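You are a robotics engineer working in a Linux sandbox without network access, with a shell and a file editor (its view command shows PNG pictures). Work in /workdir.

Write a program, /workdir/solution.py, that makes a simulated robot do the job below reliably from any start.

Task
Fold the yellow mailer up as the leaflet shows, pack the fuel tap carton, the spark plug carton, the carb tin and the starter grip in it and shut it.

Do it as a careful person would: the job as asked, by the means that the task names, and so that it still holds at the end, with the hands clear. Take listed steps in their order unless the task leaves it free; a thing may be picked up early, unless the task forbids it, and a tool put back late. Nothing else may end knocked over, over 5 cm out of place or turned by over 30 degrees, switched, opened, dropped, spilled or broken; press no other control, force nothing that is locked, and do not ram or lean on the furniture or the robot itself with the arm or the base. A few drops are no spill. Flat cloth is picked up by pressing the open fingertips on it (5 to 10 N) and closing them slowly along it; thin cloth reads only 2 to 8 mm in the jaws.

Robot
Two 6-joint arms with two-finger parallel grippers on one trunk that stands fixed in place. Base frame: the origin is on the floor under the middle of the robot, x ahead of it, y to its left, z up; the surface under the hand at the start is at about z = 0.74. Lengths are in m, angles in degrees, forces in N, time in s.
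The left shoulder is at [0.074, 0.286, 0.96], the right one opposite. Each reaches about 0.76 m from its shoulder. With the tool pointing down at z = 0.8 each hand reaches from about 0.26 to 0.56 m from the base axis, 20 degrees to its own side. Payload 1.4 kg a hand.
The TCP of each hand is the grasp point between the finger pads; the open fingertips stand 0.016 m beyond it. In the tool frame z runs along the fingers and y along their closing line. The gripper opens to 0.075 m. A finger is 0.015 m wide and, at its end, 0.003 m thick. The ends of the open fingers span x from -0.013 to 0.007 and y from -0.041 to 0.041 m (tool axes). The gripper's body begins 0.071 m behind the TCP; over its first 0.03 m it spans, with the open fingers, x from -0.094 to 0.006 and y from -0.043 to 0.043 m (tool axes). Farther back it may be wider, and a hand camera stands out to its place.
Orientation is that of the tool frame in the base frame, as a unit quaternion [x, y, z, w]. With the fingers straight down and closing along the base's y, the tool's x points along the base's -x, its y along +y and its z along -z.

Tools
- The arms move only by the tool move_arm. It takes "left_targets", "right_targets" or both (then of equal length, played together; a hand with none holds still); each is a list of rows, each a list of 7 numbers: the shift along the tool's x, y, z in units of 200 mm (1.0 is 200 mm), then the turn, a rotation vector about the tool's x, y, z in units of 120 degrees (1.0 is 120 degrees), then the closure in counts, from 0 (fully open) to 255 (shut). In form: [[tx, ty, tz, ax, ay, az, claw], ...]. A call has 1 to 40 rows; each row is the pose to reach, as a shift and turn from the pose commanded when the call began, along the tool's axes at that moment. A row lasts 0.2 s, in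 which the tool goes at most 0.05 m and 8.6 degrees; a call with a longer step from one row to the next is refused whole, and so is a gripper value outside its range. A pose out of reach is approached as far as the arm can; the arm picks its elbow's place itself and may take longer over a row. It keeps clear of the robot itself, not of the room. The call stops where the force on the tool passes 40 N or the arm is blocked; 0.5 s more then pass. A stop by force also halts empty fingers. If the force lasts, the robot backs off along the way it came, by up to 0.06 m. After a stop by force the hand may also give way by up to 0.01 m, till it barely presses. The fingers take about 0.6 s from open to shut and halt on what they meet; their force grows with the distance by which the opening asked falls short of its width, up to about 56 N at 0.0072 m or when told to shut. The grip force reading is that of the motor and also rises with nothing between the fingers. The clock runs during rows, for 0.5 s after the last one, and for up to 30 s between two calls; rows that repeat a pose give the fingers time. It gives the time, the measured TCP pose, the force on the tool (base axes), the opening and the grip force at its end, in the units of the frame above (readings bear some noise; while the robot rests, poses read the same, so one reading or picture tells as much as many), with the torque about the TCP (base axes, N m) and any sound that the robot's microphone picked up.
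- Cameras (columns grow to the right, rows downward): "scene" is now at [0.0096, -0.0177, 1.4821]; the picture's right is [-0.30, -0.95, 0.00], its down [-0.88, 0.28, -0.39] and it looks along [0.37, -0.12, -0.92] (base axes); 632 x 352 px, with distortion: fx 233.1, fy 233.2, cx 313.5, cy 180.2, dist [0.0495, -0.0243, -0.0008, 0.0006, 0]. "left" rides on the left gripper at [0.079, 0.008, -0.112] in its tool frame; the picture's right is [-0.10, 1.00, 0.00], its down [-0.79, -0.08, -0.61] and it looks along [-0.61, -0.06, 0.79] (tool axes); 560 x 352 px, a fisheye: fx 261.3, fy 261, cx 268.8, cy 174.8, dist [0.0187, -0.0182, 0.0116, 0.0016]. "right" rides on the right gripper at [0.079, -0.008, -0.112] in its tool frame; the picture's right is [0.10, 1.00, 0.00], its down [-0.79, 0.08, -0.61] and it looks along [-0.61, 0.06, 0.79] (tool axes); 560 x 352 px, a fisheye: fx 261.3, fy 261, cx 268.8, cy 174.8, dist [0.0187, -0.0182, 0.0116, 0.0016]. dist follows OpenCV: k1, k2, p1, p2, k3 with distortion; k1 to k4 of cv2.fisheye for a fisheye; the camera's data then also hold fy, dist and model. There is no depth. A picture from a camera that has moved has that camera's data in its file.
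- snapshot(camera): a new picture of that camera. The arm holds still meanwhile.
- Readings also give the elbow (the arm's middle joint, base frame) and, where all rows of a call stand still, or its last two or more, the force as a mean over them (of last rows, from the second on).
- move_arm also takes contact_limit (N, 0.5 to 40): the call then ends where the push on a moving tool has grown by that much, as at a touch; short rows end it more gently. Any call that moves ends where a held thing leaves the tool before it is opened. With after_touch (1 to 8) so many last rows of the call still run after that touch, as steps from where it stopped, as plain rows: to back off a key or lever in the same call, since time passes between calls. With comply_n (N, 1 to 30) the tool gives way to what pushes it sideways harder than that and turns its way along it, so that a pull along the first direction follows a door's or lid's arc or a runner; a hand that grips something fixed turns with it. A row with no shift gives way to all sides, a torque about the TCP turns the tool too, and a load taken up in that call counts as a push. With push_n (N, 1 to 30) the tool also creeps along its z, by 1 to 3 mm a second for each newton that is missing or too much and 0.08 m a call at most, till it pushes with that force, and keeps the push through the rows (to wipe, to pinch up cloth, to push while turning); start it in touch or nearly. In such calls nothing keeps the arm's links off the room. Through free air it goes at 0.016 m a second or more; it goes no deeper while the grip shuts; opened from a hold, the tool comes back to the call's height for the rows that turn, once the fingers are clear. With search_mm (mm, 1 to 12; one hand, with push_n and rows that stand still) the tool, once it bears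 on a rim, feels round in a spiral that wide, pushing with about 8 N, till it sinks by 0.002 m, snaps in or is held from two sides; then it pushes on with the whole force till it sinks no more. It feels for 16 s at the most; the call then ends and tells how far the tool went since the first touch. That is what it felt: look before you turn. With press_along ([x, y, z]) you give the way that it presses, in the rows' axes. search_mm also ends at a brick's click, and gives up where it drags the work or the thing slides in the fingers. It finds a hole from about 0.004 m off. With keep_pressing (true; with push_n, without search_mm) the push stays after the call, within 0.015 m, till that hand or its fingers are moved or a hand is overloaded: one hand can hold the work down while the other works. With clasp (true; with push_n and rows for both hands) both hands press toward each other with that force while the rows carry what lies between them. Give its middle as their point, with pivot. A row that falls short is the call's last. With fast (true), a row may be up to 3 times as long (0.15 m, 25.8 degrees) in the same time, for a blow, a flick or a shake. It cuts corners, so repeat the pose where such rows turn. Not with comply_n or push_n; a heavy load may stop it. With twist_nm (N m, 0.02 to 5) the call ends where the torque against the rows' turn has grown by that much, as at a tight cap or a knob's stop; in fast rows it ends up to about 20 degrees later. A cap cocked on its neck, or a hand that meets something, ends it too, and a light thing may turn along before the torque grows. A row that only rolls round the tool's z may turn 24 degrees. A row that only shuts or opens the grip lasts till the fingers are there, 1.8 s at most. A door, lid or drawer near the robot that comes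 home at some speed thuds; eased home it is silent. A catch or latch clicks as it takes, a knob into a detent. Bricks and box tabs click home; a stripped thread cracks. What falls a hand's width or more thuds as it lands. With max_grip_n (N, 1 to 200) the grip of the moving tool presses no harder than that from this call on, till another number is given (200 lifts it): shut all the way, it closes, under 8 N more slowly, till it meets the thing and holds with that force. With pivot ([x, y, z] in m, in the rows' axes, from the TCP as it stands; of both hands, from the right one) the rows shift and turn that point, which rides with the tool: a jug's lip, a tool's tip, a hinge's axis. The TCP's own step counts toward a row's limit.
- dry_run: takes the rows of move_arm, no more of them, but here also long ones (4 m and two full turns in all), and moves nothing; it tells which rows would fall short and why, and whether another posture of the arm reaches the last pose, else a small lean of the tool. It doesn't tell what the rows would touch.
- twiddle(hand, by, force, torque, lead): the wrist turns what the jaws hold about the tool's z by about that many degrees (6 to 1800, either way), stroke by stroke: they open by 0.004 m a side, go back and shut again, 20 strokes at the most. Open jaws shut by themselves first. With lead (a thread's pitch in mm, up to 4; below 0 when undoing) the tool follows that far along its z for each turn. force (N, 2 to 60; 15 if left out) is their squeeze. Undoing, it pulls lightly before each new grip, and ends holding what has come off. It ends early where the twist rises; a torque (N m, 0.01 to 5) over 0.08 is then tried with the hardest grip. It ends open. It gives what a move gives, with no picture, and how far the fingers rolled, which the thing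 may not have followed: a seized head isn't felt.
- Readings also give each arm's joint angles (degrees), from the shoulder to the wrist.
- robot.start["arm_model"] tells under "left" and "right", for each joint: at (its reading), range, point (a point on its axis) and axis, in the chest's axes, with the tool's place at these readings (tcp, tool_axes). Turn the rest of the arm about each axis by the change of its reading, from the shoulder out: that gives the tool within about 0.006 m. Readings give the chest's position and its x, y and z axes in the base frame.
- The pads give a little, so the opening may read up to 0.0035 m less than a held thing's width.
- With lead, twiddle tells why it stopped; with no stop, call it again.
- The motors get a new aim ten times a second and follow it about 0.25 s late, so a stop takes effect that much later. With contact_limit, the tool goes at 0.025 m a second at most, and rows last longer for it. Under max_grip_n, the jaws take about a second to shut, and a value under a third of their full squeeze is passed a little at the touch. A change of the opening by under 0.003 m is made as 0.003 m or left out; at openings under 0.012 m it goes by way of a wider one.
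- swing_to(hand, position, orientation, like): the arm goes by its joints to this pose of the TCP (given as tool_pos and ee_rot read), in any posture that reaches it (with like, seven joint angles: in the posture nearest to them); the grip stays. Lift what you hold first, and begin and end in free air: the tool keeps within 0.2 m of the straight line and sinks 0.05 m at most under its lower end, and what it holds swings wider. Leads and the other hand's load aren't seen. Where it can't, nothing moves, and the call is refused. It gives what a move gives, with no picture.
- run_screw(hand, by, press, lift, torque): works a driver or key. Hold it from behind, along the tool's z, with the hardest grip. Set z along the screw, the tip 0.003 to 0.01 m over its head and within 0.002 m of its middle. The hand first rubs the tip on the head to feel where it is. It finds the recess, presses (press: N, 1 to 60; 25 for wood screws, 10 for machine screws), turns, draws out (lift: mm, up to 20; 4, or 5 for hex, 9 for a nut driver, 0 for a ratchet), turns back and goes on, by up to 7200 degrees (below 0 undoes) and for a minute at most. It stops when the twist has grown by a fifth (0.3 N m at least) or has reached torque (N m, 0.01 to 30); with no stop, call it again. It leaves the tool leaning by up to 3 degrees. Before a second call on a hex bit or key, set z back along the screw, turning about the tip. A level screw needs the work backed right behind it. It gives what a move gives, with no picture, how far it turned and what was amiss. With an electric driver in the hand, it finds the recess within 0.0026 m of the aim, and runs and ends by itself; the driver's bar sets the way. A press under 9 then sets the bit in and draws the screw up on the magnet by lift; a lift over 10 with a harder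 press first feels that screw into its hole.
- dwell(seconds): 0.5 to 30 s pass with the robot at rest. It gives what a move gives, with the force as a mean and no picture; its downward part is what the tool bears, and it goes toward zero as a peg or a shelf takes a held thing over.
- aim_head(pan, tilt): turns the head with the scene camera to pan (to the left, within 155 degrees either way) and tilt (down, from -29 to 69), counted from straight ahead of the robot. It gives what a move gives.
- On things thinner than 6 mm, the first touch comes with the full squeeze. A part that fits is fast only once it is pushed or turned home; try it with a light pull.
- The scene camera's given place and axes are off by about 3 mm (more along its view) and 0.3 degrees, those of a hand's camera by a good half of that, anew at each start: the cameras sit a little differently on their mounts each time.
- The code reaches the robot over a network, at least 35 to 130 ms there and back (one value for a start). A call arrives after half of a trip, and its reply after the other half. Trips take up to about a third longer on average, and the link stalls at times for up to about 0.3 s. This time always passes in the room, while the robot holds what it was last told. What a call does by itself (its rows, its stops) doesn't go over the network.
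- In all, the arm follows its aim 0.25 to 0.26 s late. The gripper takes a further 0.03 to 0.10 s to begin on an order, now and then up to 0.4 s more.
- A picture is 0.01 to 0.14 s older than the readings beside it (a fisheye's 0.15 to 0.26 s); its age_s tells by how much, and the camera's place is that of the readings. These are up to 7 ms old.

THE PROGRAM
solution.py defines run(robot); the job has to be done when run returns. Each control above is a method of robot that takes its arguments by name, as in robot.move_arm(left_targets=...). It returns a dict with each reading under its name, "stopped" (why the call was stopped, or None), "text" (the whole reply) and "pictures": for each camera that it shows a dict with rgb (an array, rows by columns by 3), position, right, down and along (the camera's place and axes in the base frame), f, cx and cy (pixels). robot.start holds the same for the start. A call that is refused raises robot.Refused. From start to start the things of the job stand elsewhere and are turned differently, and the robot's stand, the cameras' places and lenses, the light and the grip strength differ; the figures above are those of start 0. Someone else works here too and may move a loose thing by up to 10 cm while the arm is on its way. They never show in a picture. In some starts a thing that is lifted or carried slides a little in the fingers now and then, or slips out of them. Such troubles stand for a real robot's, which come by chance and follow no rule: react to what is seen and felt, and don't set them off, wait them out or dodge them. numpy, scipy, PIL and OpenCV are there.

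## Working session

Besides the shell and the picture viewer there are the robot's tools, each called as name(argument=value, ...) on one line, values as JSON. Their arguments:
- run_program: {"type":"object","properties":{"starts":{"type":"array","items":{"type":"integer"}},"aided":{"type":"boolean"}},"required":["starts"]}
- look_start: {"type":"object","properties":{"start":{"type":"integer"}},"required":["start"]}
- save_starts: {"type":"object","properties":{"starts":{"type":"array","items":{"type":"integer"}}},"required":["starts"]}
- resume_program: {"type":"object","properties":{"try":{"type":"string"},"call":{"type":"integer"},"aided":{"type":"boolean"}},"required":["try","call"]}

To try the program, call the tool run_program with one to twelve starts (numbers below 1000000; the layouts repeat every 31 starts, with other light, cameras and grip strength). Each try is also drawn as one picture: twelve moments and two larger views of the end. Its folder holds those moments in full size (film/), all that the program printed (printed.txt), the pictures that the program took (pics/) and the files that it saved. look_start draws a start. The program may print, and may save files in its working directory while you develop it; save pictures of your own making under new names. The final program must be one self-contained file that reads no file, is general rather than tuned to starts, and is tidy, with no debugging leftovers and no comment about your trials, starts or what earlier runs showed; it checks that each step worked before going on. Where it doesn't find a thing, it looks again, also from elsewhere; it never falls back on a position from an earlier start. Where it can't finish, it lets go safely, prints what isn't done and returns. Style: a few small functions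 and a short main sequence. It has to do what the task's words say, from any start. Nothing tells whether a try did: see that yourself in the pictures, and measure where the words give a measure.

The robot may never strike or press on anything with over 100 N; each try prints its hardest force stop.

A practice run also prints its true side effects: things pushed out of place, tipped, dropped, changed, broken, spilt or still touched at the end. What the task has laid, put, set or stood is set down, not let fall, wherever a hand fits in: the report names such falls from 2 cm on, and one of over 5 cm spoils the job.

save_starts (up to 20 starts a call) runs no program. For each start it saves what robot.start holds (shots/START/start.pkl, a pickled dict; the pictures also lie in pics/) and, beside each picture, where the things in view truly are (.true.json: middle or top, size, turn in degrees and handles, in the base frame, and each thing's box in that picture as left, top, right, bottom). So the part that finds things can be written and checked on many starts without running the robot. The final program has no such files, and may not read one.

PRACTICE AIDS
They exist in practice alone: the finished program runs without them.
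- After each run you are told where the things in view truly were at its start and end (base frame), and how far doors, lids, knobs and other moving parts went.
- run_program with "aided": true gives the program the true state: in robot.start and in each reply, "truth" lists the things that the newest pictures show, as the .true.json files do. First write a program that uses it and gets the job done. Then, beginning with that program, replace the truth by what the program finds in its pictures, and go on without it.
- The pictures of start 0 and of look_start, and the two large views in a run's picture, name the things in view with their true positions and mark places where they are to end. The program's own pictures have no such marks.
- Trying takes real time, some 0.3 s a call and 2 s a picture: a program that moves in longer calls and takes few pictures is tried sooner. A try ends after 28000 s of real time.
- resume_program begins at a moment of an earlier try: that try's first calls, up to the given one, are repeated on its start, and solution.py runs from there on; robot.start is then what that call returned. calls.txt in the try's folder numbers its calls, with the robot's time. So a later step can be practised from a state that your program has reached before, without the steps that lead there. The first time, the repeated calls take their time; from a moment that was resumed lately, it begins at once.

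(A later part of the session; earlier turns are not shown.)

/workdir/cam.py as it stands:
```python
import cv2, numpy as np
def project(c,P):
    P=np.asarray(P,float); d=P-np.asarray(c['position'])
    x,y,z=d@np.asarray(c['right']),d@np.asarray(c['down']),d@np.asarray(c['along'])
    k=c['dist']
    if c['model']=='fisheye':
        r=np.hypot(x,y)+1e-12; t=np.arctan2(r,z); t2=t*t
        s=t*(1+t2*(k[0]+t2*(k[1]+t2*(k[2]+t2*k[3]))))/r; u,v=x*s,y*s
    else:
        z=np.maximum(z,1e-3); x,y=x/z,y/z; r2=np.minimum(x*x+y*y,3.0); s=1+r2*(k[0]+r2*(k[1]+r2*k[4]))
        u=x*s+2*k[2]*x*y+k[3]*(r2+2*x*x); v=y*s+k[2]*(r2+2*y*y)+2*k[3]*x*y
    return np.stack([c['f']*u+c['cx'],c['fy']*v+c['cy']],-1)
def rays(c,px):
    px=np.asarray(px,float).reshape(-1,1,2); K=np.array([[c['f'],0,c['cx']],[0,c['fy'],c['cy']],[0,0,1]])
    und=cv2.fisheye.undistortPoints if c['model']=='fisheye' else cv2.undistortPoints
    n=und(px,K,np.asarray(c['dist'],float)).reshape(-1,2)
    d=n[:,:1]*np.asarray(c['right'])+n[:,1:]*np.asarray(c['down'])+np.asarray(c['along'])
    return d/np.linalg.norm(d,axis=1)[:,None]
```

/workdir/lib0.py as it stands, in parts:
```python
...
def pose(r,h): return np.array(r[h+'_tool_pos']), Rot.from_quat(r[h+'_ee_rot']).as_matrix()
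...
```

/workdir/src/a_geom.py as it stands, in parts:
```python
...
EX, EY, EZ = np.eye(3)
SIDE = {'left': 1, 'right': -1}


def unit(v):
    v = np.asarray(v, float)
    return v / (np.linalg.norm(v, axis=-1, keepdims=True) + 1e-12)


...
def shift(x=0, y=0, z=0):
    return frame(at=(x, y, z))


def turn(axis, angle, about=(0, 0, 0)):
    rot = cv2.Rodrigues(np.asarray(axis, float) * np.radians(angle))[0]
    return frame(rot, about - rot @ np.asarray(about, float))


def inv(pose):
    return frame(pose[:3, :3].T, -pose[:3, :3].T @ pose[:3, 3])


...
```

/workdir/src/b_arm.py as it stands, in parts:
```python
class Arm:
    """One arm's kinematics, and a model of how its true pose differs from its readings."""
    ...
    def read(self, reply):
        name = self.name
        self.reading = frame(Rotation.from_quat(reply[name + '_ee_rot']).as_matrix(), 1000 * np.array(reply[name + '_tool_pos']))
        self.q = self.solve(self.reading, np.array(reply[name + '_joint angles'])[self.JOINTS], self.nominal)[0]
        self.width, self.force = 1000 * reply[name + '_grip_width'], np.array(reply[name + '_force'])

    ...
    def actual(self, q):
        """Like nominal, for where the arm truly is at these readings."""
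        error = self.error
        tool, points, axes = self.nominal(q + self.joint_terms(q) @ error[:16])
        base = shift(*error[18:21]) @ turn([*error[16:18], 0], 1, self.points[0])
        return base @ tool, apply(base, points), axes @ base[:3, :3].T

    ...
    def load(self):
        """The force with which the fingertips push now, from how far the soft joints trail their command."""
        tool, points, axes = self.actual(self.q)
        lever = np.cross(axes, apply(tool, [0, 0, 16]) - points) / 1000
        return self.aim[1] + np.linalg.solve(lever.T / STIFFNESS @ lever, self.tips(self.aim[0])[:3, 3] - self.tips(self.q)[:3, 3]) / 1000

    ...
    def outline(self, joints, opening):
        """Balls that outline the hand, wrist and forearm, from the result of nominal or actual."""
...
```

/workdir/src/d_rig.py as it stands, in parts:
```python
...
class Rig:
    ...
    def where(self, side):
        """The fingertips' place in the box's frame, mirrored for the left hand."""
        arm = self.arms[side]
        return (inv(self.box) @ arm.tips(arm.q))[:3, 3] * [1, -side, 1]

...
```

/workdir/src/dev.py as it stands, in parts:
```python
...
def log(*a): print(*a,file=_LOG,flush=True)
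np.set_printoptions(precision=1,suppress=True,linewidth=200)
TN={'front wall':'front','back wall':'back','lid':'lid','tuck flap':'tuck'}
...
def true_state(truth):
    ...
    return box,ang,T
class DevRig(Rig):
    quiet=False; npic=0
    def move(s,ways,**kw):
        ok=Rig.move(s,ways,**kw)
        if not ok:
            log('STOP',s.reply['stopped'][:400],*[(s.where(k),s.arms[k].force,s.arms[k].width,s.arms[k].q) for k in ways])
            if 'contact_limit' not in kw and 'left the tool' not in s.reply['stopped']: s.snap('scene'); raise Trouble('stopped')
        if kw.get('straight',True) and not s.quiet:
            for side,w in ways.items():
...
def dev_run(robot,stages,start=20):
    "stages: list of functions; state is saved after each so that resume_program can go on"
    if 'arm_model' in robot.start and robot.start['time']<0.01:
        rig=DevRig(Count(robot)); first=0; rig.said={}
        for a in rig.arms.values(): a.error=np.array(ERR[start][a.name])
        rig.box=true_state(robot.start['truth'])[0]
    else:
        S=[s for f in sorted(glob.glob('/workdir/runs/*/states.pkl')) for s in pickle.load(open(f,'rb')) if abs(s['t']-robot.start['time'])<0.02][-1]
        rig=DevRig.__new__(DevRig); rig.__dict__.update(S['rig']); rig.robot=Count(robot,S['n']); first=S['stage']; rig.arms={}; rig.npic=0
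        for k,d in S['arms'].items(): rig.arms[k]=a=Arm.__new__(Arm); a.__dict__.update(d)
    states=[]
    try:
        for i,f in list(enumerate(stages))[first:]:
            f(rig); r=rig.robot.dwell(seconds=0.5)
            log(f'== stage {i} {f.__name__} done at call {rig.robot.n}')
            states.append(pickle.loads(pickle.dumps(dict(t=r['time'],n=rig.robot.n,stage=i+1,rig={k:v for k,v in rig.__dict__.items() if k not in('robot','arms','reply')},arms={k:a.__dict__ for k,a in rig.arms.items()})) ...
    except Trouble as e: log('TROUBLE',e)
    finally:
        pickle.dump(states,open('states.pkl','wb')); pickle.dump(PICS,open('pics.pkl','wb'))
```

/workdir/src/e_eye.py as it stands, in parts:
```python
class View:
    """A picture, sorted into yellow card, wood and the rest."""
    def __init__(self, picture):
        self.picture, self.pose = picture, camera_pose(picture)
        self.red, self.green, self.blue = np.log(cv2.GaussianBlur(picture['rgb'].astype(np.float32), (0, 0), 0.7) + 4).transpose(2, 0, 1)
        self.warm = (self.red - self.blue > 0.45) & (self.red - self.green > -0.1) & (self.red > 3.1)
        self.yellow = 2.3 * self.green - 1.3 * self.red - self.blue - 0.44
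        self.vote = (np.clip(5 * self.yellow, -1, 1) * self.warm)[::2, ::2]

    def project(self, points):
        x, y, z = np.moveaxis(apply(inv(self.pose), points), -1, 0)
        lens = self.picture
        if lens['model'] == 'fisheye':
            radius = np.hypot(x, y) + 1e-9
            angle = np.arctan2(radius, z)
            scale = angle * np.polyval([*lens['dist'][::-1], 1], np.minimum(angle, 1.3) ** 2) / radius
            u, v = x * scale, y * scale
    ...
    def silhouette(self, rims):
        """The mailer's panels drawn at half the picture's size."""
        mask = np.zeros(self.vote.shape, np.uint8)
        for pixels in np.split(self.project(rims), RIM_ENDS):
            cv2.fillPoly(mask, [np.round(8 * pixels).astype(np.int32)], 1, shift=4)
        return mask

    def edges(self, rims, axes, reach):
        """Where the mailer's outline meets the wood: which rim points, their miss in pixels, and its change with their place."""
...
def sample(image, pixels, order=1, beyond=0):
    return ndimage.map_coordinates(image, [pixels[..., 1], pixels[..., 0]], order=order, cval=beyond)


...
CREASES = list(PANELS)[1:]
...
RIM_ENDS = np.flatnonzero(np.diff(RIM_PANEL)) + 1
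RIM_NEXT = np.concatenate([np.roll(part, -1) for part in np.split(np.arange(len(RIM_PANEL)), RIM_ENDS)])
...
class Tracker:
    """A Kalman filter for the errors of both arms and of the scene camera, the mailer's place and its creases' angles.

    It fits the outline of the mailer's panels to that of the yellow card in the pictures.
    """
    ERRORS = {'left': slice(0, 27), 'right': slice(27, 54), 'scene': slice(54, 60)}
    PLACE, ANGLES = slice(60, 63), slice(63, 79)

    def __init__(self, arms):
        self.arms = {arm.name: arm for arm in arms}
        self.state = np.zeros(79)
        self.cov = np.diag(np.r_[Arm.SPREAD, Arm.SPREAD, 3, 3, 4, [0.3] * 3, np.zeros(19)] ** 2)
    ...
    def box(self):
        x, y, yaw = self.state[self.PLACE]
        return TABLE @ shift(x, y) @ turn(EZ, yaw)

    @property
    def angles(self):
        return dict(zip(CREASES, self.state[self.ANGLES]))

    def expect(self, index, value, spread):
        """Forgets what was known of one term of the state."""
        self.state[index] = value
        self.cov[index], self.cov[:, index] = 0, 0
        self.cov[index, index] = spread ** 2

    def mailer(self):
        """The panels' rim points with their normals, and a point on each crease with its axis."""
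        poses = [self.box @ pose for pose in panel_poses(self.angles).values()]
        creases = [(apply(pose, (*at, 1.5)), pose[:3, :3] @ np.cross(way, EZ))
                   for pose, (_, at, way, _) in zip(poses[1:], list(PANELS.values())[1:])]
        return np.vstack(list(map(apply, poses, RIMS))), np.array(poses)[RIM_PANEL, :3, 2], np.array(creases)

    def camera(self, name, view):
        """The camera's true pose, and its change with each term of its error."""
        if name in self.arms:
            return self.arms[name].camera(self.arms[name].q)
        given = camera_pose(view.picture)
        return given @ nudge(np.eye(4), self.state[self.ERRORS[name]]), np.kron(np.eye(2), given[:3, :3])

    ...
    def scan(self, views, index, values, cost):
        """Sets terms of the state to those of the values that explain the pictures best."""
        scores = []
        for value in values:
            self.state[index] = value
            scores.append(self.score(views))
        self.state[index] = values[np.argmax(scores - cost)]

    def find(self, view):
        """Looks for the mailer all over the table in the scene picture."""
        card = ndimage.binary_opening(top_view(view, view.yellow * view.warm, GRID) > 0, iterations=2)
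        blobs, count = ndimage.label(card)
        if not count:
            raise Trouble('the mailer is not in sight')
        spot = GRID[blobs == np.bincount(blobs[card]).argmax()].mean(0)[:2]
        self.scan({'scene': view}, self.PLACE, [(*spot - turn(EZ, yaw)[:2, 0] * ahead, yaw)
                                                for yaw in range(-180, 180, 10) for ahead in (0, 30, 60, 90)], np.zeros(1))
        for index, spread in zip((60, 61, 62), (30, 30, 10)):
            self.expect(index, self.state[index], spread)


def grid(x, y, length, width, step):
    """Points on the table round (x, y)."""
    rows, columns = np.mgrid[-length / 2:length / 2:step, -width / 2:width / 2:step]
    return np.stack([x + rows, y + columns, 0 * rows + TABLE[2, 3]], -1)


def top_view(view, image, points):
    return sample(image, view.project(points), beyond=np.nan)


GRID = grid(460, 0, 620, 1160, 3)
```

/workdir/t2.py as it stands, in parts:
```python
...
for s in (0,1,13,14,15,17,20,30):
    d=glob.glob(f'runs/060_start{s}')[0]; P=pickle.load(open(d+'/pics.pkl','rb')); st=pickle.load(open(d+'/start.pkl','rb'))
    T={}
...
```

```bash
cd /workdir && mkdir -p s && cp src/a_geom.py src/b_arm.py src/c_box.py s/ && cp src/e_eye.py s/d_eye.py && python3 - <<'E'
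import re
p='/workdir/s/a_geom.py'; t=open(p).read()
t=t.replace("""SIDE = {'left': 1, 'right': -1}
""","""SIDE = {'left': 1, 'right': -1}
LEFT, RIGHT = 1, -1


class Trouble(Exception):
    \"\"\"A step did not work.\"\"\"
""")
t+='''

def on_table(x, y, yaw=0):
    return shift(x, y, 740) @ turn(EZ, yaw)


def place_of(pose):
    """The x, y and yaw of something that lies on the table."""
    return np.r_[pose[:2, 3], np.degrees(np.arctan2(pose[1, 0], pose[0, 0]))]


TABLE = on_table(0, 0)
'''
open(p,'w').write(t)
p='/workdir/s/d_eye.py'; t=open(p).read()
t=t.replace("""        x, y, yaw = self.state[self.PLACE]
        return TABLE @ shift(x, y) @ turn(EZ, yaw)
""","""        return on_table(*self.state[self.PLACE])
""")
a=t.index("    def find(self, view):"); b=t.index("def grid(")
t=t[:a]+'''    def find(self, view):
        """Looks for the mailer all over the table in the scene picture."""
        card = ndimage.binary_opening(top_view(view, view.yellow * view.warm, GRID) > 0, iterations=2)
        blobs, count = ndimage.label(card)
        if not count:
            raise Trouble('the mailer is not in sight')
        spot = GRID[blobs == np.bincount(blobs[card]).argmax()].mean(0)[:2]
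        self.scan({'scene': view}, self.PLACE, [(*spot - turn(EZ, yaw)[:2, 0] * ahead, yaw)
                                                for yaw in range(-180, 180, 10) for ahead in (0, 30, 60, 90)], np.zeros(1))
        self.expect(self.PLACE, self.state[self.PLACE], (30, 30, 10))

    def misfit(self, views):
        """The share of the mailer's silhouette in which the pictures show bare wood."""
        rims = self.mailer()[0]
        votes = np.concatenate([view.vote[view.silhouette(rims) > 0] for view in views.values()])
        return (votes < -0.5).sum() / max(1, (votes != 0).sum())

    def calibrate(self, views):
        """Learns the errors of arms and cameras from pictures of the flat blank."""
        self.cov[self.PLACE, self.PLACE] += np.diag([0.01, 0.01, 0.001])
        self.cov, _ = self.fit(views)

    def track(self, views, box, expected):
        """Finds the mailer near this place, with these creases near their expected angles and the others as they were."""
        self.cov = np.zeros_like(self.cov)
        self.expect(self.ANGLES, [expected.get(name, angle) for name, angle in self.angles.items()],
                    [20 if name in expected else 2 for name in CREASES])
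        self.expect(self.PLACE, place_of(box), (10, 10, 5))
        self.fit(views, (24, 16, 10))
        if self.misfit(views) > 0.15:
            self.find(views['scene'])
            self.fit(views, (30, 24, 16, 10))
        for index, name in enumerate(CREASES, self.ANGLES.start):
            if name in expected:
                values = np.arange(-10, 150, 5)
                self.scan(views, index, values, np.abs(values - expected[name]) / 2)
        self.fit(views, (12, 8, 6, 4, 3, 3))


'''+t[b:]
t=t.replace('''        """Forgets what was known of one term of the state."""
        self.state[index] = value
        self.cov[index], self.cov[:, index] = 0, 0
        self.cov[index, index] = spread ** 2
''','''        """Forgets what was known of a part of the state."""
        self.state[index] = value
        self.cov[index], self.cov[:, index] = 0, 0
        self.cov[index, index] = np.diag(np.square(spread))
''')
open(p,'w').write(t)
E
cat > s/f_items.py <<'E'


Item = namedtuple('Item', 'name colour covers width height slot')
# Each item's colour in a picture, the points (x, y) that it covers, and its width along y and its place in the mailer.
ITEMS = [
    Item('fuel tap carton', lambda view: view.red - view.green < -0.25,
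         lambda x, y: (abs(x) < 33) & (abs(y) < 21), 42, 22, (20, -48, 90)),
    Item('carb tin', lambda view: view.red - view.green > 0.8,
         lambda x, y: np.hypot(x, y) < 24.5, 49, 19, (-33, -44, 0)),
    Item('starter grip', lambda view: (view.red < 4.5) & (abs(view.red - view.blue - 0.1) < 0.35 + 0.5 * (4.4 - view.red)),
         lambda x, y: (abs(x) < np.where(y < 0, 38, 10)) & (abs(y) < 20), 40, 19, (20, 44, 90)),
    Item('spark plug carton', lambda view: view.red - view.blue < -0.25,
         lambda x, y: (abs(x) < 44) & (abs(y) < 12), 24, 22, (-30, 42, 90))]


def spot(item, views, points):
    """Where on this patch of table the item fits the pictures best, and how well (1 at best)."""
    step = points[1, 0, 0] - points[0, 0, 0]
    points = points + EZ * item.height / 2
    disc = cv2.getStructuringElement(cv2.MORPH_ELLIPSE, (int(9 / step) * 2 + 1,) * 2)
    shown, bare = False, False
    for view in views:
        colour = cv2.morphologyEx(np.uint8(top_view(view, item.colour(view) & ~view.hidden, points) > 0.5), cv2.MORPH_CLOSE, disc) > 0
        shown, bare = shown | colour, bare | ~colour & (top_view(view, view.warm & ~view.hidden, points) > 0.5)
    mask = cv2.GaussianBlur(np.float32(shown & ~bare), (0, 0), 2 / step)
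    span = np.arange(-(60 // step), 60 // step + 1) * step
    best = 0, None
    for yaw in np.arange(0, 360, 2 * step):
        x, y = np.moveaxis(np.stack(np.meshgrid(span, span, indexing='ij'), -1) @ turn(EZ, yaw)[:2, :2], -1, 0)
        inside = np.uint8(item.covers(x, y))
        fit = cv2.filter2D(mask, -1, (1.5 * inside - 0.5 * cv2.dilate(inside, disc, iterations=2)) / inside.sum(), borderType=cv2.BORDER_CONSTANT)
        if fit.max() > best[0]:
            best = fit.max(), on_table(*points[fit > 0.995 * fit.max()].mean(0)[:2], yaw)
    return best
E
python3 - <<'E'
p='/workdir/s/d_eye.py'; t=open(p).read()
t=t.replace("""        self.vote = (np.clip(5 * self.yellow, -1, 1) * self.warm)[::2, ::2]
""","""        self.vote = (np.clip(5 * self.yellow, -1, 1) * self.warm)[::2, ::2]
        self.hidden = np.zeros_like(self.warm)

    def hide(self, balls):
        \"\"\"Marks the part of the picture that these balls span.\"\"\"
        ends = balls[:, None, :3] + 1.5 * balls[:, None, 3:] * np.r_[np.eye(3), -np.eye(3)]
        hull = cv2.convexHull(self.project(ends.reshape(-1, 3)).astype(np.int32))
        self.hidden = cv2.fillConvexPoly(np.uint8(self.hidden), hull, 1) > 0
""")
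t=t.replace("""    return sample(image, view.project(points), beyond=np.nan)""","""    return sample(np.float32(image), view.project(points), beyond=np.nan)""")
open(p,'w').write(t)
E
cat > vis.py <<'E'
import pickle,os,glob,time,sys
exec(''.join(open(f).read() for f in sorted(glob.glob('/workdir/s/[a-y]_*.py'))))
_d=open('/workdir/src/dev.py').read(); exec(_d[_d.index('np.set_print'):_d.index('class DevRig')])
def draw(tr,name,view):
    im=view.picture['rgb'][...,::-1].copy(); rims,ax,_=tr.mailer()
    for px in np.split(view.project(rims),RIM_ENDS): cv2.polylines(im,[np.round(px*16).astype(np.int32)],1,(255,80,0),1,cv2.LINE_AA,4)
    w,m,s=view.edges(rims,ax,3)
    for p in view.project((rims+rims[RIM_NEXT])[w]/2): cv2.circle(im,tuple(np.round(p).astype(int)),1,(0,0,255),-1)
    return im[::-1,::-1].copy() if name!='scene' else cv2.resize(im[70:290,140:490],(560,352))
def show(ims,cols=3,s=.75):
    ims=list(ims)
    while len(ims)%cols: ims.append(ims[0]*0)
    cv2.imwrite('/workdir/v/a.png',cv2.resize(np.vstack([np.hstack(ims[i:i+cols]) for i in range(0,len(ims),cols)]),None,fx=s,fy=s,interpolation=cv2.INTER_AREA))
E
cat > t.py <<'E'
exec(open('vis.py').read())
STIFFNESS = np.array([80, 80, 80, 10, 10, 10])
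ims=[]
for s in (0,1,13,14,15,17,20,30):
    d=f'runs/060_start{s}/'; P=pickle.load(open(d+'pics.pkl','rb')); st=pickle.load(open(d+'start.pkl','rb'))
    arms={k:Arm(st,n) for n,k in SIDE.items()}; tr=Tracker(arms.values())
    T={}
    for p in P+[st]:
        for t in p['truth']: T.setdefault(t['name'],t)
    groups=[P[0:3]]+[P[i:i+2] for i in range(3,21,2)]
    allv=[]
    for i,g in enumerate(groups):
        for k,a in arms.items(): a.q=g[0]['q'][k]
        V={p['cam']:View(p['pic']) for p in g}
        if i==0: tr.find(V['scene'])
        tr.calibrate(V); allv.append((V,g[0]['q']))
    views=[]
    for V,q in allv:
        for k,a in arms.items(): a.q=q[k]
        for n,v in V.items():
            v.pose=tr.camera(n,v)[0]
            if n!='scene': a=tr.arms[n]; v.hide(a.outline(a.actual(a.q),0)[:14])
            views.append(v)
    v0=View(st['pictures']['scene']); v0.pose=tr.camera('scene',v0)[0]
    B=true_state(st['truth'])[0]; G=tr.box@inv(B)
    o=[]
    for it in ITEMS:
        t0=time.time(); t=T[it.name]; tp=G@on_table(1000*t['centre'][0],1000*t['centre'][1],t['yaw'])
        for vs in ([v0,views[0]],[v0]+views):
            f,p=spot(it,vs,GRID); e=place_of(inv(tp)@p) if p is not None else np.zeros(3); e[2]=(e[2]+90)%180-90
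            o.append(f'{it.name[:4]} {f:.2f} {e.round().astype(int)}')
    print(s,*o,round(time.time()-t0,1))
    tv=lambda v,im:top_view(v,im,GRID)
    bare=np.any([tv(v,v.warm)>0.5 for v in [v0,views[0]]],0)
    ims.append(np.uint8(np.dstack([~bare*255]*3))[::-1,::-1])
show(ims,4,1)
E
python3 t.py
```

```text
0 fuel 0.69 [-1  2  6] fuel 0.89 [1 4 0] carb 0.88 [  0   2 -67] carb 0.54 [  0   2 -67] star 0.79 [0 1 4] star 0.76 [1 2 4] spar 0.60 [ 4 -1  3] spar 0.72 [-2 -5 -3] 0.5
1 fuel 0.30 [-2 -8  2] fuel 0.43 [-2 -8  2] carb 0.85 [  1  -3 -90] carb 0.48 [  6   0 -90] star 0.70 [ 1 -3  0] star 0.69 [ 594 -113  -36] spar 0.55 [-6 -2 -1] spar 0.79 [ 3  2 -1] 0.5
13 fuel 0.64 [ 1 -1 -7] fuel 0.36 [ -76 -657   83] carb 0.83 [ 0  0 37] carb 0.68 [ 1 -2 37] star 0.73 [-1 -2 -1] star 0.67 [-1 -2 -1] spar 0.52 [ 3 -3 -3] spar 0.86 [ 2  1 -3] 0.5
14 fuel 0.71 [-3 -1  1] fuel 0.73 [ 0 -1  1] carb 0.75 [  3   1 -67] carb 0.51 [  0   0 -67] star 0.74 [-1 -2 -2] star 0.72 [-1 -2 -2] spar 0.52 [13 -1 -1] spar 0.83 [ 5  2 -1] 0.5
15 fuel 0.28 [  0 -10  -4] fuel 0.85 [ 1  1 -4] carb 0.83 [-4 -1 49] carb 0.58 [ 3  1 49] star 0.78 [ 2 -2  4] star 0.76 [ 2 -2 -2] spar 0.49 [ 1  0 -3] spar 0.83 [ 0  3 -3] 0.6
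17 fuel 0.81 [-3 -3  5] fuel 0.84 [-2  0  5] carb 0.89 [  0   1 -36] carb 0.41 [  2   3 -36] star 0.68 [1 0 7] star 0.76 [1 0 1] spar 0.00 [0 0 0] spar 0.56 [ 5 -1  5] 0.6
20 fuel 0.36 [ 1 -6 21] fuel 0.50 [-588  422  -45] carb 0.85 [ -6   3 -48] carb 0.28 [-10  -5 -48] star 0.60 [-516   80  -28] star 0.65 [-499  156  -22] spar 0.49 [ 3 -5  0] spar 0.84 [-2  2  0] 0.6
30 fuel 0.70 [-6 -2  5] fuel 0.87 [-3  0  5] carb 0.85 [ -1  -4 -80] carb 0.59 [ -2  -2 -80] star 0.63 [-2  2  3] star 0.66 [-368  541  -63] spar 0.62 [ 2 -2  7] spar 0.81 [3 1 1] 0.6
```

View /workdir/v/a.png

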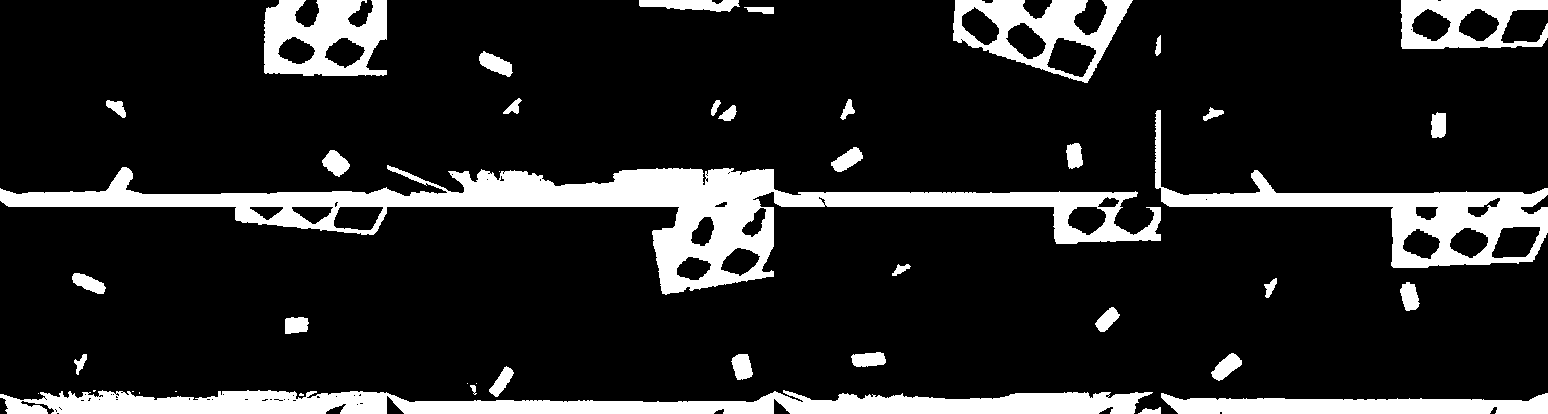

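```bash
cd /workdir && python3 - <<'E'
p='/workdir/s/f_items.py'; t=open(p).read()
a=t.index('def spot(')
t=t[:a]+'''def spot(item, views, points):
    """Where on this patch of table the item fits the pictures best, and how well (1 at best)."""
    step = points[1, 0, 0] - points[0, 0, 0]
    points = points + EZ * item.height / 2
    disc = cv2.getStructuringElement(cv2.MORPH_ELLIPSE, (int(9 / step) * 2 + 1,) * 2)
    shown, bare = 0, 0
    for view in views:
        colour, warm = top_view(view, [item.colour(view) & ~view.hidden, view.warm & ~view.hidden], points) > 0.5
        colour = cv2.morphologyEx(np.uint8(colour), cv2.MORPH_CLOSE, disc)
        shown, bare = shown + colour, bare + warm * (1 - colour)
    mask = cv2.GaussianBlur(np.float32(shown / (shown + 2 * bare + 1e-6)), (0, 0), 2 / step)
    cluttered = np.float32(bare <= shown)
    span = np.arange(-(63 // step), 63 // step + 1) * step
    best = 0, None
    for yaw in np.arange(0, 360, 2 * step):
        inside = np.uint8(item.covers(*np.moveaxis(np.dstack(np.meshgrid(span, span, indexing='ij')) @ turn(EZ, yaw)[:2, :2], -1, 0)))
        round_it = cv2.dilate(inside, disc, iterations=2) - inside
        fit = cv2.filter2D(mask, -1, inside / inside.sum()) - cv2.filter2D(cluttered, -1, round_it / round_it.sum())
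        if fit.max() > best[0]:
            best = fit.max(), on_table(*points[fit > 0.995 * fit.max()].mean(0)[:2], yaw)
    return best
'''
open(p,'w').write(t)
p='/workdir/s/d_eye.py'; t=open(p).read()
t=t.replace('''def top_view(view, image, points):
    return sample(np.float32(image), view.project(points), beyond=np.nan)''','''def top_view(view, images, points):
    """What these images of a view show at these points."""
    pixels = view.project(points)
    return np.array([sample(np.float32(image), pixels) for image in images])''')
t=t.replace("top_view(view, view.yellow * view.warm, GRID) > 0","top_view(view, [view.yellow * view.warm], GRID)[0] > 0")
open(p,'w').write(t)
p='/workdir/t.py'; t=open(p).read()
t=t.replace("top_view(v,im,GRID)","top_view(v,[im],GRID)[0]")
open(p,'w').write(t)
E
python3 t.py
```

```text
0 fuel 0.44 [3 2 0] fuel 0.80 [1 4 0] carb 0.86 [  0   2 -67] carb 0.74 [  0   2 -67] star 0.59 [ 2  3 -2] star 0.78 [0 3 4] spar 0.12 [17  0 -3] spar 0.57 [ 4 -8  9] 0.8
1 fuel 0.26 [-2 -8 -4] fuel 0.53 [ -1 -11  -4] carb 0.82 [  0  -4 -90] carb 0.57 [  4   0 -90] star 0.52 [-273  -23  -42] star 0.77 [-4 -1  0] spar 0.12 [-2 -4 -1] spar 0.67 [ 2  1 -1] 0.8
13 fuel 0.55 [-2  2 -1] fuel 0.61 [-2  2 -1] carb 0.82 [ 0  0 37] carb 0.78 [ 0 -4 37] star 0.71 [ 544 -773   41] star 0.63 [-1 -2  5] spar 0.21 [ 3 -3 -3] spar 0.69 [ 1  0 -3] 0.8
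14 fuel 0.64 [-3 -1  1] fuel 0.79 [0 2 7] carb 0.77 [  0   0 -67] carb 0.76 [  2   2 -67] star 0.75 [-1 -2 -2] star 0.65 [-636   13  -20] spar 0.23 [22  0  5] spar 0.80 [ 5  2 -1] 0.8
15 fuel 0.19 [ 1 -2  2] fuel 0.82 [-2 -1  2] carb 0.79 [-4 -1 49] carb 0.71 [ 1 -1 49] star 0.80 [ 2 -2  4] star 0.76 [ 2 -2 -2] spar 0.17 [1 0 3] spar 0.76 [-2  3 -3] 0.8
17 fuel 0.67 [-2 -3 -1] fuel 0.81 [-3 -3 -1] carb 0.88 [  0   1 -36] carb 0.73 [  0   1 -36] star 0.69 [1 0 7] star 0.73 [1 0 1] spar 0.00 [459 -42  35] spar 0.70 [ 0 -2  5] 0.9
20 fuel 0.27 [1 2 3] fuel 0.54 [-11  -2  -3] carb 0.82 [ -4   1 -48] carb 0.64 [ -2  -5 -48] star 0.39 [335 261 -28] star 0.67 [ 0  0 -4] spar 0.18 [ 2 -5  0] spar 0.75 [-2  2  0] 0.8
30 fuel 0.56 [-6 -2 -1] fuel 0.78 [-3  0  5] carb 0.85 [ -1  -2 -80] carb 0.79 [ -1  -1 -80] star 0.41 [-2  2  3] star 0.71 [-2  2  3] spar 0.24 [ 2 -2  7] spar 0.66 [ 4  0 -5] 0.8
```

```bash
cd /workdir && sed -e 's/for s in (0,1,13,14,15,17,20,30)/for s in (1,13,14,20)/' -e 's/^    ims.append.*/    it=ITEMS[2]; R=[top_view(v,[it.colour(v)\&~v.hidden,v.warm\&~v.hidden],GRID+EZ*9)>0.5 for v in [v0]+views]; sh_=sum(r[0]*1 for r in R); ba=sum((r[1]\&~r[0])*1 for r in R); ims.append(np.uint8(np.dstack([255*sh_\/(sh_+2*ba+1e-6),np.minimum(ba*15,255),0*ba]))[::-1,::-1])/' -e 's/show(ims,4,1)/show(ims,2,2)/' t.py > t1.py && python3 t1.py >/dev/null
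```

```text
(no output)
```

View /workdir/v/a.png

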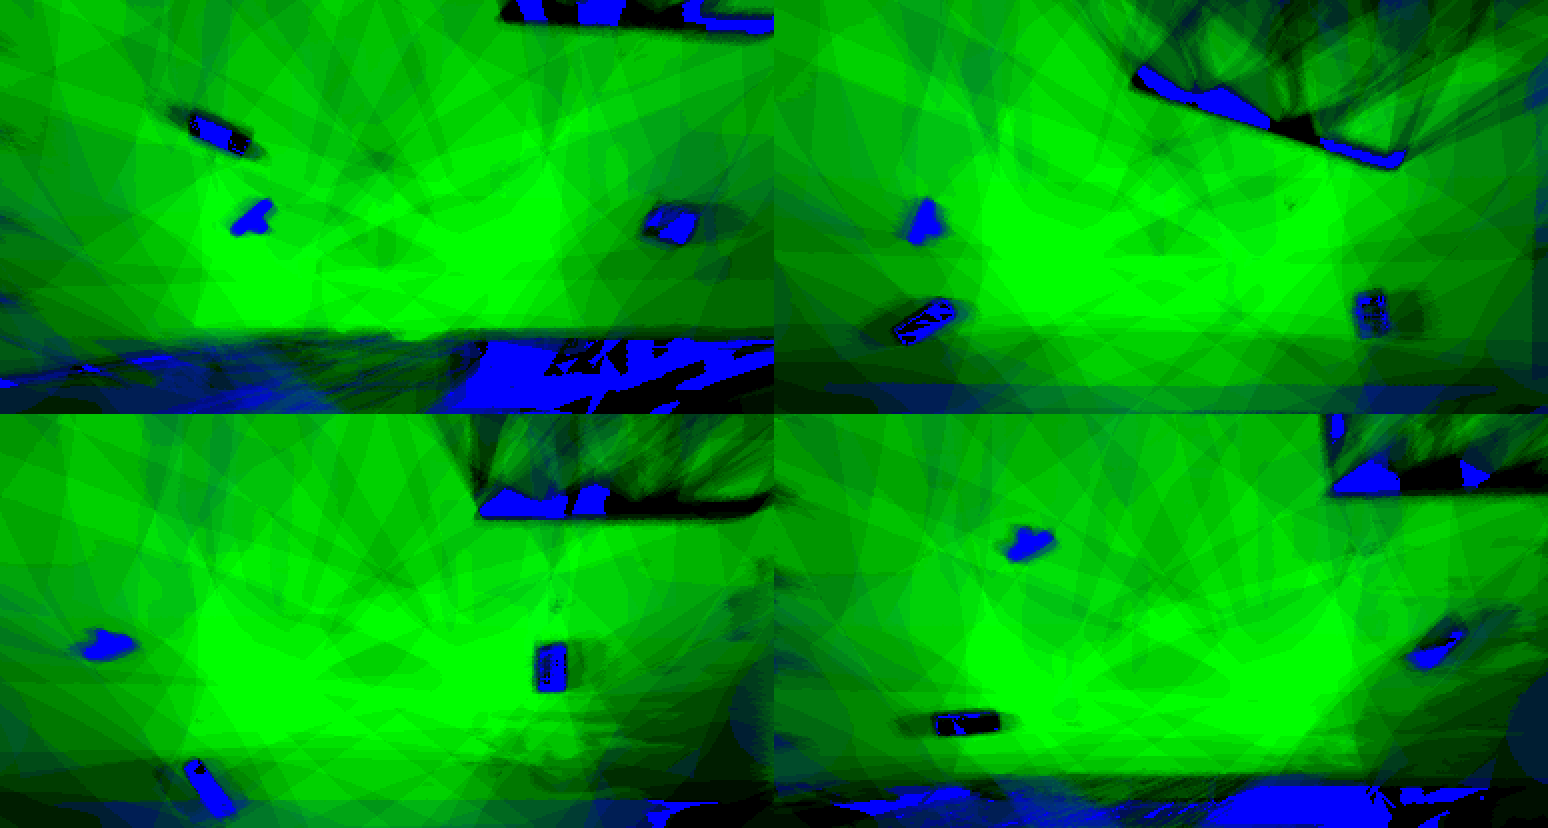

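```bash
cd /workdir && python3 - <<'E'
p='/workdir/s/f_items.py'; t=open(p).read()
a=t.index('    shown, bare = 0, 0'); b=t.index('    span = ')
t=t[:a]+'''    shown, bare, seen = 0, 0, 0
    for view in views:
        colour, warm, visible = top_view(view, np.array([item.colour(view), view.warm, ~view.hidden]) & ~view.hidden, points) > 0.5
        colour = cv2.morphologyEx(np.uint8(colour), cv2.MORPH_CLOSE, disc)
        shown, bare, seen = shown + colour, bare + warm * (1 - colour), seen + (visible | colour)
    mask = cv2.GaussianBlur(np.float32(shown / np.maximum(seen + bare, 1)), (0, 0), 2 / step)
    cluttered = np.float32(3 * bare <= seen)
'''+t[b:]
t=t.replace("lambda view: (view.red < 4.5) & (abs(view.red - view.blue - 0.1) < 0.35 + 0.5 * (4.4 - view.red)),",
 "lambda view: (view.red < 4.5) & (view.red - view.blue < 2.65 - view.red / 2) & (view.red - view.blue > -0.25) & (abs(view.red - view.green - 0.15) < 0.35),")
open(p,'w').write(t)
E
python3 t.py
```

```text
0 fuel 0.43 [3 2 0] fuel 0.12 [1 4 0] carb 0.91 [  0   2 -67] carb 0.77 [  0   2 -67] star 0.83 [0 1 4] star 0.81 [0 3 4] spar 0.09 [21 -1 -3] spar 0.17 [ 4 -8  9] 0.8
1 fuel 0.16 [-2 -8 -4] fuel 0.01 [649 100   2] carb 0.87 [  0  -5 -90] carb 0.70 [  1  -3 -90] star 0.78 [ 3 -3  0] star 0.82 [-4 -1  0] spar 0.00 [-343  -18   11] spar 0.23 [-2 -2 -1] 0.9
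13 fuel 0.53 [-2  2 -1] fuel 0.34 [-2  2 -1] carb 0.85 [-1 -1 37] carb 0.84 [ 1 -3 37] star 0.81 [-1 -2 -1] star 0.75 [-1 -2 -1] spar 0.18 [ 3 -3  3] spar 0.25 [-1 -3 -3] 0.9
14 fuel 0.50 [ 0 -1 -5] fuel 0.42 [ 0  2 -5] carb 0.51 [  0   0 -67] carb 0.73 [  3   1 -67] star 0.77 [-1 -2 -2] star 0.78 [ 0  0 -2] spar 0.14 [24 -2  5] spar 0.30 [ 2  4 -1] 0.8
15 fuel 0.15 [ 1 -2  2] fuel 0.32 [-2 -1  2] carb 0.84 [-5 -2 49] carb 0.80 [ 1 -1 49] star 0.82 [ 2 -2  4] star 0.82 [ 0 -2 -2] spar 0.03 [1 0 3] spar 0.12 [3 1 3] 1.0
17 fuel 0.64 [-2 -4 -1] fuel 0.17 [-2  0 -7] carb 0.91 [  0   1 -36] carb 0.73 [  0   1 -36] star 0.74 [1 0 7] star 0.82 [1 0 1] spar 0.00 [459 -42  35] spar 0.11 [ 0 -2  5] 0.9
20 fuel 0.25 [1 2 3] fuel 0.34 [-11  -2  -3] carb 0.44 [ -6   3 -48] carb 0.65 [ -2  -3 -48] star 0.64 [-4 -1 -4] star 0.78 [0 0 2] spar 0.12 [ 2 -5  0] spar 0.50 [-1 -1  0] 0.9
30 fuel 0.20 [-6 -2 -1] fuel 0.15 [-6  1 -1] carb 0.89 [ -1  -4 -80] carb 0.83 [ -1  -2 -80] star 0.71 [-5  0  3] star 0.72 [-3  1  3] spar 0.20 [ 4 -2  7] spar 0.12 [ 4  0 -5] 0.8
```

```bash
cd /workdir && cat > s/f_items.py <<'E'


def black(view):
    warmth = view.red - view.blue
    return (view.red < 4.5) & (warmth < 2.65 - view.red / 2) & (warmth > -0.25) & (abs(view.red - view.green - 0.15) < 0.35)


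# Each item's colour in a picture, how much of it has that colour, the points (x, y) that it covers, its size along y
# and z, and its place (x, y, yaw) in the mailer.
Item = namedtuple('Item', 'name colour share covers width height slot')
ITEMS = [Item('fuel tap carton', lambda view: view.red - view.green < -0.2, 0.35,
              lambda x, y: (abs(x) < 33) & (abs(y) < 21), 42, 22, (20, -48, 90)),
         Item('carb tin', lambda view: view.red - view.green > 0.8, 0.7,
              lambda x, y: np.hypot(x, y) < 24.5, 49, 19, (-33, -44, 0)),
         Item('starter grip', black, 0.8,
              lambda x, y: (abs(x) < np.where(y < 0, 38, 10)) & (abs(y) < 20), 40, 19, (20, 44, 90)),
         Item('spark plug carton', lambda view: view.red - view.blue < -0.25, 0.35,
              lambda x, y: (abs(x) < 44) & (abs(y) < 12), 24, 22, (-30, 42, 90))]


def spot(item, views, points):
    """How well the item fits the pictures on this patch of table (1 at best), and where."""
    step = points[1, 0, 0] - points[0, 0, 0]
    points = points + EZ * item.height / 2
    disc = cv2.getStructuringElement(cv2.MORPH_ELLIPSE, (int(9 / step) * 2 + 1,) * 2)
    shown, bare, seen = 0, 0, 1e-6
    for view in views:
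        colour, warm, visible = top_view(view, np.array([item.colour(view), view.warm, ~view.hidden]) & ~view.hidden, points) > 0.5
        colour = cv2.morphologyEx(np.uint8(colour), cv2.MORPH_CLOSE, disc)
        shown, bare, seen = shown + colour, bare + warm * (1 - colour), seen + (visible | colour)
    solid = cv2.GaussianBlur(np.float32((seen - bare) / (seen + bare)), (0, 0), 2 / step)
    coloured = np.float32(shown / seen / item.share)
    span = np.arange(-(63 // step), 63 // step + 1) * step
    best = 0, None
    for yaw in np.arange(0, 360, 2 * step):
        inside = np.uint8(item.covers(*np.moveaxis(np.dstack(np.meshgrid(span, span, indexing='ij')) @ turn(EZ, yaw)[:2, :2], -1, 0)))
        around = cv2.dilate(inside, disc, iterations=2) - inside
        fit = cv2.filter2D(solid, -1, inside / inside.sum() - around / around.sum())
        fit *= np.minimum(cv2.filter2D(coloured, -1, inside / inside.sum()), 1) ** 2
        if fit.max() > best[0]:
            best = fit.max(), on_table(*points[fit > 0.995 * fit.max()].mean(0)[:2], yaw)
    return best
E
python3 t.py
```

```text
0 fuel 0.71 [3 4 0] fuel 0.57 [0 3 0] carb 0.88 [  0   2 -67] carb 0.71 [  0   2 -67] star 0.74 [0 1 4] star 0.77 [0 3 4] spar 0.50 [ 9  6 -9] spar 0.47 [ 5 -7  9] 0.9
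1 fuel 0.58 [-3 -6 -4] fuel 0.56 [-3 -3  8] carb 0.84 [  0  -5 -90] carb 0.62 [  4   0 -90] star 0.64 [ 3 -3  0] star 0.73 [-4 -1  0] spar 0.26 [-6 -2 -1] spar 0.56 [ 2  1 -1] 0.8
13 fuel 0.87 [-2  2 -1] fuel 0.57 [-2  4  5] carb 0.75 [-2  0 37] carb 0.76 [ 0 -4 37] star 0.73 [-1 -2 -1] star 0.67 [-1 -2 -1] spar 0.62 [ 3  0 -3] spar 0.56 [-1  3  3] 0.8
14 fuel 0.80 [ 0 -1 -5] fuel 0.72 [0 2 7] carb 0.46 [  0   0 -67] carb 0.71 [  3   1 -67] star 0.76 [-1 -2 -2] star 0.68 [ 0  0 -2] spar 0.61 [13 -1  5] spar 0.62 [ 4  1 -1] 0.8
15 fuel 0.83 [ 2 -2 -4] fuel 0.76 [1 1 2] carb 0.81 [-4 -1 49] carb 0.69 [ 1 -1 49] star 0.80 [ 2 -2 -2] star 0.70 [ 0 -2 -2] spar 0.57 [ 1  0 -3] spar 0.58 [ 0  3 -3] 0.8
17 fuel 0.76 [-2  0 -1] fuel 0.66 [-2  0 -1] carb 0.88 [  0   1 -36] carb 0.71 [  0   1 -36] star 0.72 [1 0 7] star 0.69 [1 0 1] spar 0.00 [0 0 0] spar 0.53 [ 2 -5  5] 0.8
20 fuel 0.82 [3 2 3] fuel 0.51 [-7 -2 -3] carb 0.30 [ -4   1 -48] carb 0.58 [ -2  -3 -48] star 0.39 [332 262 -28] star 0.68 [ 0  0 -4] spar 0.65 [ 0 -3  0] spar 0.69 [-2  2  0] 0.8
30 fuel 0.55 [-5 -2 -1] fuel 0.66 [-3  0 -1] carb 0.86 [ -1  -4 -80] carb 0.75 [ -1  -2 -80] star 0.55 [-5  0  3] star 0.65 [-2  2  3] spar 0.60 [  1  -5 -11] spar 0.53 [2 2 1] 0.8
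```

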